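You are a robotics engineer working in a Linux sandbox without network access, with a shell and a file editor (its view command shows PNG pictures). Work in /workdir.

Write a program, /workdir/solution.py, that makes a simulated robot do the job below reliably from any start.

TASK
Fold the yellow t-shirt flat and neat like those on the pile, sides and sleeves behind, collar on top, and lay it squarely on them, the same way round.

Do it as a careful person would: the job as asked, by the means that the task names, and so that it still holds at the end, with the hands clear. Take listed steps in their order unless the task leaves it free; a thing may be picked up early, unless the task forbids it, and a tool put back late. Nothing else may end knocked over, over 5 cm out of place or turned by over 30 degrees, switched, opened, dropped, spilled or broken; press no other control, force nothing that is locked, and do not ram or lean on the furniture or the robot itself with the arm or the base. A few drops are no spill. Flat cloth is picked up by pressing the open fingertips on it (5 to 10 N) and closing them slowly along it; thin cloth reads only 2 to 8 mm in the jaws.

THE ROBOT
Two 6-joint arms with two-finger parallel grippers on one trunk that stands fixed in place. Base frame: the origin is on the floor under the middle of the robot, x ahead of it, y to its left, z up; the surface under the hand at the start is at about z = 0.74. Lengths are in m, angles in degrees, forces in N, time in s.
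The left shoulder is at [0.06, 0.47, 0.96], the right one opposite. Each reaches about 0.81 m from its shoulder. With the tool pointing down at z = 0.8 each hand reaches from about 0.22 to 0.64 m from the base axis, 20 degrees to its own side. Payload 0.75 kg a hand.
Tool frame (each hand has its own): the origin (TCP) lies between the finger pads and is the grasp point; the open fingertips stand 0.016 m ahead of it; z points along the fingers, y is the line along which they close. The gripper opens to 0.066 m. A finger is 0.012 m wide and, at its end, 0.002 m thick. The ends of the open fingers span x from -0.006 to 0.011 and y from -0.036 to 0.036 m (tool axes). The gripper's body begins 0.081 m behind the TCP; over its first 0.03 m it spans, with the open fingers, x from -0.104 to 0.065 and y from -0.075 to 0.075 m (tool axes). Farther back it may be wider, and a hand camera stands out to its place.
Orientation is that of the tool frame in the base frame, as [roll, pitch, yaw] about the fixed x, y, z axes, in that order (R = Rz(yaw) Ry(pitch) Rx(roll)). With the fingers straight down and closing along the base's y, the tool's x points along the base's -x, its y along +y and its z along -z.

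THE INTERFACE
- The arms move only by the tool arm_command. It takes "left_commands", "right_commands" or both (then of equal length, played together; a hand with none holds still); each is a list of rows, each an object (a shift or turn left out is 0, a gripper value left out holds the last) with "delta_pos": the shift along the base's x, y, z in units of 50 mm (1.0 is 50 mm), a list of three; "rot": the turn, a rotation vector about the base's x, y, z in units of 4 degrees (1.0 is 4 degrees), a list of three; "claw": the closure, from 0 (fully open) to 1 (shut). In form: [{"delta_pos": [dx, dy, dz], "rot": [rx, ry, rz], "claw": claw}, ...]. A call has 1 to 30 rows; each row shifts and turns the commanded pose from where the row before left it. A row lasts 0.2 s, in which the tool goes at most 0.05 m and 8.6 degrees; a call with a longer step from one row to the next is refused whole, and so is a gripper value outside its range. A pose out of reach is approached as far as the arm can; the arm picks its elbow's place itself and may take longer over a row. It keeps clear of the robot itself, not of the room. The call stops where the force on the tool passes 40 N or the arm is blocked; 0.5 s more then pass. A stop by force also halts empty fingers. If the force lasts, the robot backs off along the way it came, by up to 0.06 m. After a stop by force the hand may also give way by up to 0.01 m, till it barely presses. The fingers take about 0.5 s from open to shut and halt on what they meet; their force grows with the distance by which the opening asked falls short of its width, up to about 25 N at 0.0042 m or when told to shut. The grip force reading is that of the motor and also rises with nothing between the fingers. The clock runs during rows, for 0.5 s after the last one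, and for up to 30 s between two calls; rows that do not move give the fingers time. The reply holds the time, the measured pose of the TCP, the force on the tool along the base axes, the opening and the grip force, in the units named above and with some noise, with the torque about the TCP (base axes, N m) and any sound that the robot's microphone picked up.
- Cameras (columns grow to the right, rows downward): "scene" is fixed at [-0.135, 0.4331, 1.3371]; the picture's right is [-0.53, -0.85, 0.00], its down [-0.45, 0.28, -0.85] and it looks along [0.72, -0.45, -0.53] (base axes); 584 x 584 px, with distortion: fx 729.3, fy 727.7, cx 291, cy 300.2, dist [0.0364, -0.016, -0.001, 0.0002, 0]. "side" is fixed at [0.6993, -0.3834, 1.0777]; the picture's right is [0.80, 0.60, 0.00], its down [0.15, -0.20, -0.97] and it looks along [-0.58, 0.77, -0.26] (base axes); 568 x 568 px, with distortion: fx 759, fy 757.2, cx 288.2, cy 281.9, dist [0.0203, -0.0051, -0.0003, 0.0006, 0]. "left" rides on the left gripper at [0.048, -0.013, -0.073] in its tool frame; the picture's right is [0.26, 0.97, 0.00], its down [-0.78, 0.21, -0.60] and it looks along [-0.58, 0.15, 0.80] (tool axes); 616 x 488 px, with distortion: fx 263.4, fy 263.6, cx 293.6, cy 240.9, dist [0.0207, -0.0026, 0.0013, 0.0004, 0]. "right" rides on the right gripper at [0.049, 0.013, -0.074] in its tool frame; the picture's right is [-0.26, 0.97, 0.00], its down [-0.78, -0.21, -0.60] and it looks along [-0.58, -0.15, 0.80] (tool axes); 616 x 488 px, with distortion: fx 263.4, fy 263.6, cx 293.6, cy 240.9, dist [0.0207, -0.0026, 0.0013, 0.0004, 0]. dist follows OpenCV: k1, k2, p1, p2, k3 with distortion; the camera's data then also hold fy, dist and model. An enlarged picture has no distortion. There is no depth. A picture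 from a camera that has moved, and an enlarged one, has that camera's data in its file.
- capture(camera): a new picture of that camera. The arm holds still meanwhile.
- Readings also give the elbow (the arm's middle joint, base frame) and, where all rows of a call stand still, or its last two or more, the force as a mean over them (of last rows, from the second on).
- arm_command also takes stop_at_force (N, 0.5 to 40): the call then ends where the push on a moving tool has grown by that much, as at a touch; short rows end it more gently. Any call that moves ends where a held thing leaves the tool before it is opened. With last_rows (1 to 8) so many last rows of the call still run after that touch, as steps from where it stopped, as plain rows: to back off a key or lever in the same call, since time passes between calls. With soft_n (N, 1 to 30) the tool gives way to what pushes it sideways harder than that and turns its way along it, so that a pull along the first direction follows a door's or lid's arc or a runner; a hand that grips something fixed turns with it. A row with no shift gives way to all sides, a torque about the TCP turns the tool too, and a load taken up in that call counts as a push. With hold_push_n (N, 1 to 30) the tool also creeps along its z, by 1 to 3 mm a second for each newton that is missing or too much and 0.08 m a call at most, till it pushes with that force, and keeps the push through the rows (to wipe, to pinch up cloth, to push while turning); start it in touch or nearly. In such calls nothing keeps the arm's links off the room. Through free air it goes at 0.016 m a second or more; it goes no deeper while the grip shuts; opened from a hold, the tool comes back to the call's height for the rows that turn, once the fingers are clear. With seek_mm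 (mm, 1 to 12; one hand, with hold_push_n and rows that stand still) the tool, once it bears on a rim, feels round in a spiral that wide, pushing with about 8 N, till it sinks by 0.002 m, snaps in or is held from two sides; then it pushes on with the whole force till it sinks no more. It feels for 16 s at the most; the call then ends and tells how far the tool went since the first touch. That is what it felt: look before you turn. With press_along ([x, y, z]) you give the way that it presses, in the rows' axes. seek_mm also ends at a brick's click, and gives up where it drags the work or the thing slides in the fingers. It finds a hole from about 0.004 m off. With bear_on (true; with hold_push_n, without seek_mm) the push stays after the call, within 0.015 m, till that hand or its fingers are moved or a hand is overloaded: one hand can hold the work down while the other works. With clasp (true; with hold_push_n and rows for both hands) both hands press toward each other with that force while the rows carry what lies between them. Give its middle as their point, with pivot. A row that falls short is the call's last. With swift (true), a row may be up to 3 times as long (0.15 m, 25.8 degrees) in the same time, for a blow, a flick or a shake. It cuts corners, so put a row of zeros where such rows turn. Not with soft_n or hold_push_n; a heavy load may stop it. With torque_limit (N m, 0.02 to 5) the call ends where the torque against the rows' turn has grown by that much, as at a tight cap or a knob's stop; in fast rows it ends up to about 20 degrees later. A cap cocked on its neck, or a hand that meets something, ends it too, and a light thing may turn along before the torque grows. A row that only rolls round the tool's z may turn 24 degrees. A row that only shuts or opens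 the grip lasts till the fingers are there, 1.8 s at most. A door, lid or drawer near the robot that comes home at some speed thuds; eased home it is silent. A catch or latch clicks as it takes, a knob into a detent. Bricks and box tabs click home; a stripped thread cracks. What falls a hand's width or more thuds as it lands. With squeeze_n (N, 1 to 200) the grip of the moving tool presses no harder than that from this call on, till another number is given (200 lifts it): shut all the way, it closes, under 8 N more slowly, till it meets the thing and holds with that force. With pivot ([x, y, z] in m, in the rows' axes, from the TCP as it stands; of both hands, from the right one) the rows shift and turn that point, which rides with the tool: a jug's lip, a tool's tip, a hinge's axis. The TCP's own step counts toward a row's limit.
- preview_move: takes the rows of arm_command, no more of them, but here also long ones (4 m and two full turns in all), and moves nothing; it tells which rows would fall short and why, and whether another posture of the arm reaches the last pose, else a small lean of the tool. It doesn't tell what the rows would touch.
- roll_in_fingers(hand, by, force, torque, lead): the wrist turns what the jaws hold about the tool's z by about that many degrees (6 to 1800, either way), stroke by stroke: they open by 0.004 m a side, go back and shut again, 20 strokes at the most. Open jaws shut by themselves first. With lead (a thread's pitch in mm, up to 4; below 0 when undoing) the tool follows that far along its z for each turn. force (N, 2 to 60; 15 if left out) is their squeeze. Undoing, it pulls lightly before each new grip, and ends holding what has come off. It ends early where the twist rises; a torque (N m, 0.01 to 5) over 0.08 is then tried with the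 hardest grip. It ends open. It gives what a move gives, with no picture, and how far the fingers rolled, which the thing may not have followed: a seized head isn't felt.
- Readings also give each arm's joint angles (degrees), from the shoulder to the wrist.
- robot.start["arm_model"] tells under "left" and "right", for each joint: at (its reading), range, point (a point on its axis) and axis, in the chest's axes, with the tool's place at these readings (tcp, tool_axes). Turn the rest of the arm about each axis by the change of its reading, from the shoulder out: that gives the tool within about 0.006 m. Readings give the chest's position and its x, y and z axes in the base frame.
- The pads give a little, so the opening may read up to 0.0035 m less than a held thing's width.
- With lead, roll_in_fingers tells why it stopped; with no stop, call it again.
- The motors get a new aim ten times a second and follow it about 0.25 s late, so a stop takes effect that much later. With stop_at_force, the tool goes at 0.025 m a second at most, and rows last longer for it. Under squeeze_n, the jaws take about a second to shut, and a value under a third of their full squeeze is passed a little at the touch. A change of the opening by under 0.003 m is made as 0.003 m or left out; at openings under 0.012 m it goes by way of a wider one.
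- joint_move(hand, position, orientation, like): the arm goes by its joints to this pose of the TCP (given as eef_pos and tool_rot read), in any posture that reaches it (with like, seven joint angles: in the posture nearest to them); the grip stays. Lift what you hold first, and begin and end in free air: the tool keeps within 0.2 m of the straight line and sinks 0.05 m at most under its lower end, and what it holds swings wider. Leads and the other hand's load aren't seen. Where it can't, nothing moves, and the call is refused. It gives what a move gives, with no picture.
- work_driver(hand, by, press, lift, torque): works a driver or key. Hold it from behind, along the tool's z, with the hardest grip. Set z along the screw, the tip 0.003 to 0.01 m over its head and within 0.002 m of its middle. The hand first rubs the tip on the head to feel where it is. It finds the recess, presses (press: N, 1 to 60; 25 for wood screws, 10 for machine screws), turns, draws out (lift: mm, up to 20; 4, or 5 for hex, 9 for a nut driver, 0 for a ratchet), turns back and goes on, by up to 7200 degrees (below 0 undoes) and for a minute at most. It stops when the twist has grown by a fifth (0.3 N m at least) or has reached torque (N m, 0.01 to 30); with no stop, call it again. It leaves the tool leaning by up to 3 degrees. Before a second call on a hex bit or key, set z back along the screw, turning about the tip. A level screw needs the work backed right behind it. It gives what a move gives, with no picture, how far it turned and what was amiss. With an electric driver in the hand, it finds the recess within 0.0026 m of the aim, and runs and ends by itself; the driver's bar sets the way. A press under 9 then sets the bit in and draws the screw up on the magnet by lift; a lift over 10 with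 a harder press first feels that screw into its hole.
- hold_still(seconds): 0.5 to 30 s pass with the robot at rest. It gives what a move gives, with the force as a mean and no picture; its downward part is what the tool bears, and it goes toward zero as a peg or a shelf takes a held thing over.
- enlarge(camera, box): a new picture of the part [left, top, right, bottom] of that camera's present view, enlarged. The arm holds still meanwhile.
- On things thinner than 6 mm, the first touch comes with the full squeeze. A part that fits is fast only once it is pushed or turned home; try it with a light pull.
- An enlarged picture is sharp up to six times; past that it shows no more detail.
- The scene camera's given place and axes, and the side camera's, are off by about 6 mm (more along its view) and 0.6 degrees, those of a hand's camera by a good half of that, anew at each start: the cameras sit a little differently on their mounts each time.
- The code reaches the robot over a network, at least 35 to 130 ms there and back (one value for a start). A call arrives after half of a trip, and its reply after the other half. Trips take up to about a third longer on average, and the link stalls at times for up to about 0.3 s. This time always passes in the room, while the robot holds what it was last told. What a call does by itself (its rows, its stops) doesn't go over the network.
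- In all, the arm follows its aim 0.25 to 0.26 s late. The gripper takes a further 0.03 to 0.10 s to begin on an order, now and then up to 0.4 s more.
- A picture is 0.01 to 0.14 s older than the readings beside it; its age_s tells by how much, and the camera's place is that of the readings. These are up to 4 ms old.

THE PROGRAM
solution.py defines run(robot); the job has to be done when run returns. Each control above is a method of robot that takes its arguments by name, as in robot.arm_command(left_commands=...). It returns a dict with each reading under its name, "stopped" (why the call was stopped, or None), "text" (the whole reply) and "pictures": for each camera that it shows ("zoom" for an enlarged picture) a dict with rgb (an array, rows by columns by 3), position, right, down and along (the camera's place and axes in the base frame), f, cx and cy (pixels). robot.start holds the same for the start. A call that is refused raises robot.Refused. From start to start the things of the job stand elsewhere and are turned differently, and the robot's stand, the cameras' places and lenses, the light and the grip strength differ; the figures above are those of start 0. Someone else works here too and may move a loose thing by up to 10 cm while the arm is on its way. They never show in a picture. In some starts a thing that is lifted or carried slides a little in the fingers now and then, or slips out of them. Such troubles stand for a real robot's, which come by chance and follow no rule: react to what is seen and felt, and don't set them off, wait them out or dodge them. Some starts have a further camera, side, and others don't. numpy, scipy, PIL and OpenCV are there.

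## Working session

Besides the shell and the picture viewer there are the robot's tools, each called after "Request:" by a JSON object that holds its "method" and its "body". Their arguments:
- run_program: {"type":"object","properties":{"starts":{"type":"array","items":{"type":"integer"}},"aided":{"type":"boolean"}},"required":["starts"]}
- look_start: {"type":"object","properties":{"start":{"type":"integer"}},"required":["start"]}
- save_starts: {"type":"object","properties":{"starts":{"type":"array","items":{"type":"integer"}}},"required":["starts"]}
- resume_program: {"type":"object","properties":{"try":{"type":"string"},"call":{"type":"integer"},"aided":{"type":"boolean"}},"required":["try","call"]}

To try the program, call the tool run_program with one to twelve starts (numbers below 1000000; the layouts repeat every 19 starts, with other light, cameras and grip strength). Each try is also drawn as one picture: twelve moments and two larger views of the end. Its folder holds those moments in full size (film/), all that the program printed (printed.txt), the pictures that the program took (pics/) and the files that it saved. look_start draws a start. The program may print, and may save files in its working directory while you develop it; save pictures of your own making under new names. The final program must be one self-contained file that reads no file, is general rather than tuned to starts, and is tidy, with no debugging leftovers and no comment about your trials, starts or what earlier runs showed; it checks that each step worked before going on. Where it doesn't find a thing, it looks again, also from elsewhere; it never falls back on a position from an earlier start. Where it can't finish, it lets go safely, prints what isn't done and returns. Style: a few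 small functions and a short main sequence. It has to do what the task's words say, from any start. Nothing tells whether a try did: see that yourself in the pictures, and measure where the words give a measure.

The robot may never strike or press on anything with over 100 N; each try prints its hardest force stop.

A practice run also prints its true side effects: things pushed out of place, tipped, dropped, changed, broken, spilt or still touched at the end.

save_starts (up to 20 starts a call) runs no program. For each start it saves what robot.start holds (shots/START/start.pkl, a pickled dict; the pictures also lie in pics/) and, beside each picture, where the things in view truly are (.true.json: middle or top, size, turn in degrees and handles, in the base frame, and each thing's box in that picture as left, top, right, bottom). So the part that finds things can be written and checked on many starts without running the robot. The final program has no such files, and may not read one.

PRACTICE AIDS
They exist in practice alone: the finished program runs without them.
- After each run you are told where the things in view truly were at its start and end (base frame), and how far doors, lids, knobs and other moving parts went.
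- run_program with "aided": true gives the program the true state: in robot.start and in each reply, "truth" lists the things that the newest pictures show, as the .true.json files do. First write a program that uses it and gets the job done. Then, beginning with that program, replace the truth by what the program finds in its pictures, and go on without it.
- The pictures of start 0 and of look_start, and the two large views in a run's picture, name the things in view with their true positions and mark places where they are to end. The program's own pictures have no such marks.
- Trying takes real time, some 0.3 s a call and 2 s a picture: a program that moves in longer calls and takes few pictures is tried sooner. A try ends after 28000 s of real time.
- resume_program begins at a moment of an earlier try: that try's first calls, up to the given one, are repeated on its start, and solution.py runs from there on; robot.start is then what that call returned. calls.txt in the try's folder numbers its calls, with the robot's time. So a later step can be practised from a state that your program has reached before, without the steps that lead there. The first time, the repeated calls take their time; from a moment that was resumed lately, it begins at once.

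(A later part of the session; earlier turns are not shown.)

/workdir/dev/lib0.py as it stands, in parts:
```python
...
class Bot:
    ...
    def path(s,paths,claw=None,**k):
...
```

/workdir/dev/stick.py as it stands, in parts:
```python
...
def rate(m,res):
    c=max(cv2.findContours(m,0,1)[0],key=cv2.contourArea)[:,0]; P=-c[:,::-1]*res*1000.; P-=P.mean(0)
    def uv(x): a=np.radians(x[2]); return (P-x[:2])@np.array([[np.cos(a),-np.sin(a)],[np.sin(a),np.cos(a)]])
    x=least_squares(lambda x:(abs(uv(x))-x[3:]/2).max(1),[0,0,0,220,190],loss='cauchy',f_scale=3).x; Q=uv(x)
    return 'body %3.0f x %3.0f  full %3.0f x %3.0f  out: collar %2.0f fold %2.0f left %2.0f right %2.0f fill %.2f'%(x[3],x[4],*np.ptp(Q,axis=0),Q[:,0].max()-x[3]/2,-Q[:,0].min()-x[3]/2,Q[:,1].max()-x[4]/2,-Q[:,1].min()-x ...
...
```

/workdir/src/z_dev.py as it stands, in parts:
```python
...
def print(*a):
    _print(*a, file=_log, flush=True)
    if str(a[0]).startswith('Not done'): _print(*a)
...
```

View /workdir/pics/m.png

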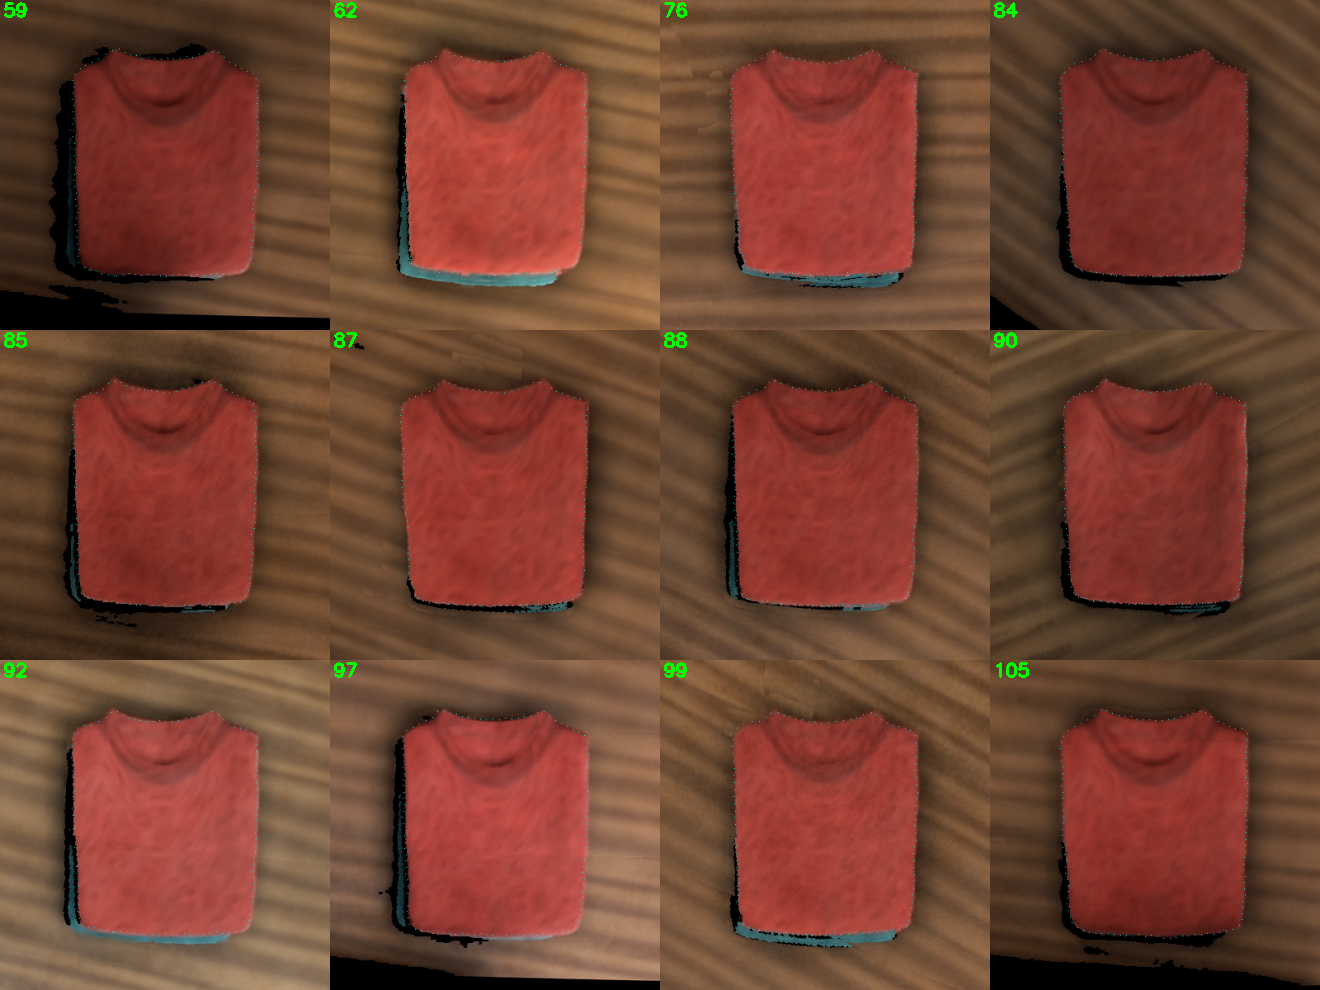

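```bash
cd /workdir; python - <<'E'
import json,glob
f=sorted(glob.glob('shots/7/pics/*scene*true*'))[0]; print(open(f).read()[:1800])
E
python - <<'E'
import sys; sys.path.insert(0,'/workdir/dev')
import cv2,glob,numpy as np
from stick import rate
for f in sorted(glob.glob('/workdir/runs/043_*/map_06_pile.png'))[:6]:
    im=cv2.imread(f); b,g,r=cv2.split(np.log(cv2.GaussianBlur(im.astype(np.float32),(0,0),1)+6)); y=((r-g>0.5)&(r-2*g+b>0.35)).astype(np.uint8)
    y=cv2.morphologyEx(y,cv2.MORPH_OPEN,np.ones((3,3))); c=max(cv2.findContours(y,0,1)[0],key=cv2.contourArea); print(rate(cv2.drawContours(y*0,[c],-1,1,-1),0.0008))
E
```

```text
{"time_s": 0.0, "things": [{"name": "yellow t-shirt", "centre": [0.467, 0.076, 0.742], "corners": [[0.524, -0.196, 0.743], [0.634, 0.297, 0.743], [0.277, 0.289, 0.742], [0.205, -0.036, 0.742]], "top_z": 0.748, "own_corners": [[0.277, 0.289, 0.742], [0.205, -0.036, 0.742], [0.524, -0.196, 0.743], [0.634, 0.297, 0.743]], "lies_open": 1.0, "neck": [0.665, 0.031, 0.742], "box": [125, 259, 421, 517]}, {"name": "folded red t-shirt", "centre": [0.358, -0.32, 0.771], "size": [0.189, 0.229, 0.021], "yaw": -85.0, "tilt": 0, "foot_top_z": [0.761, 0.782], "box": [421, 235, 577, 347]}, {"name": "folded teal t-shirt", "centre": [0.358, -0.315, 0.75], "size": [0.189, 0.229, 0.021], "yaw": -88.0, "tilt": 0, "foot_top_z": [0.738, 0.762], "box": [420, 282, 575, 359]}]}
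body 209 x 176  full 222 x 183  out: collar  9 fold  4 left  4 right  4 fill 0.89
body 210 x 174  full 221 x 179  out: collar  8 fold  3 left  3 right  3 fill 0.92
body 205 x 172  full 218 x 178  out: collar 10 fold  3 left  3 right  3 fill 0.91
body 206 x 175  full 218 x 182  out: collar 10 fold  2 left  4 right  3 fill 0.91
body 209 x 175  full 222 x 182  out: collar  9 fold  3 left  4 right  3 fill 0.90
body 208 x 173  full 221 x 179  out: collar 10 fold  3 left  4 right  3 fill 0.90
```

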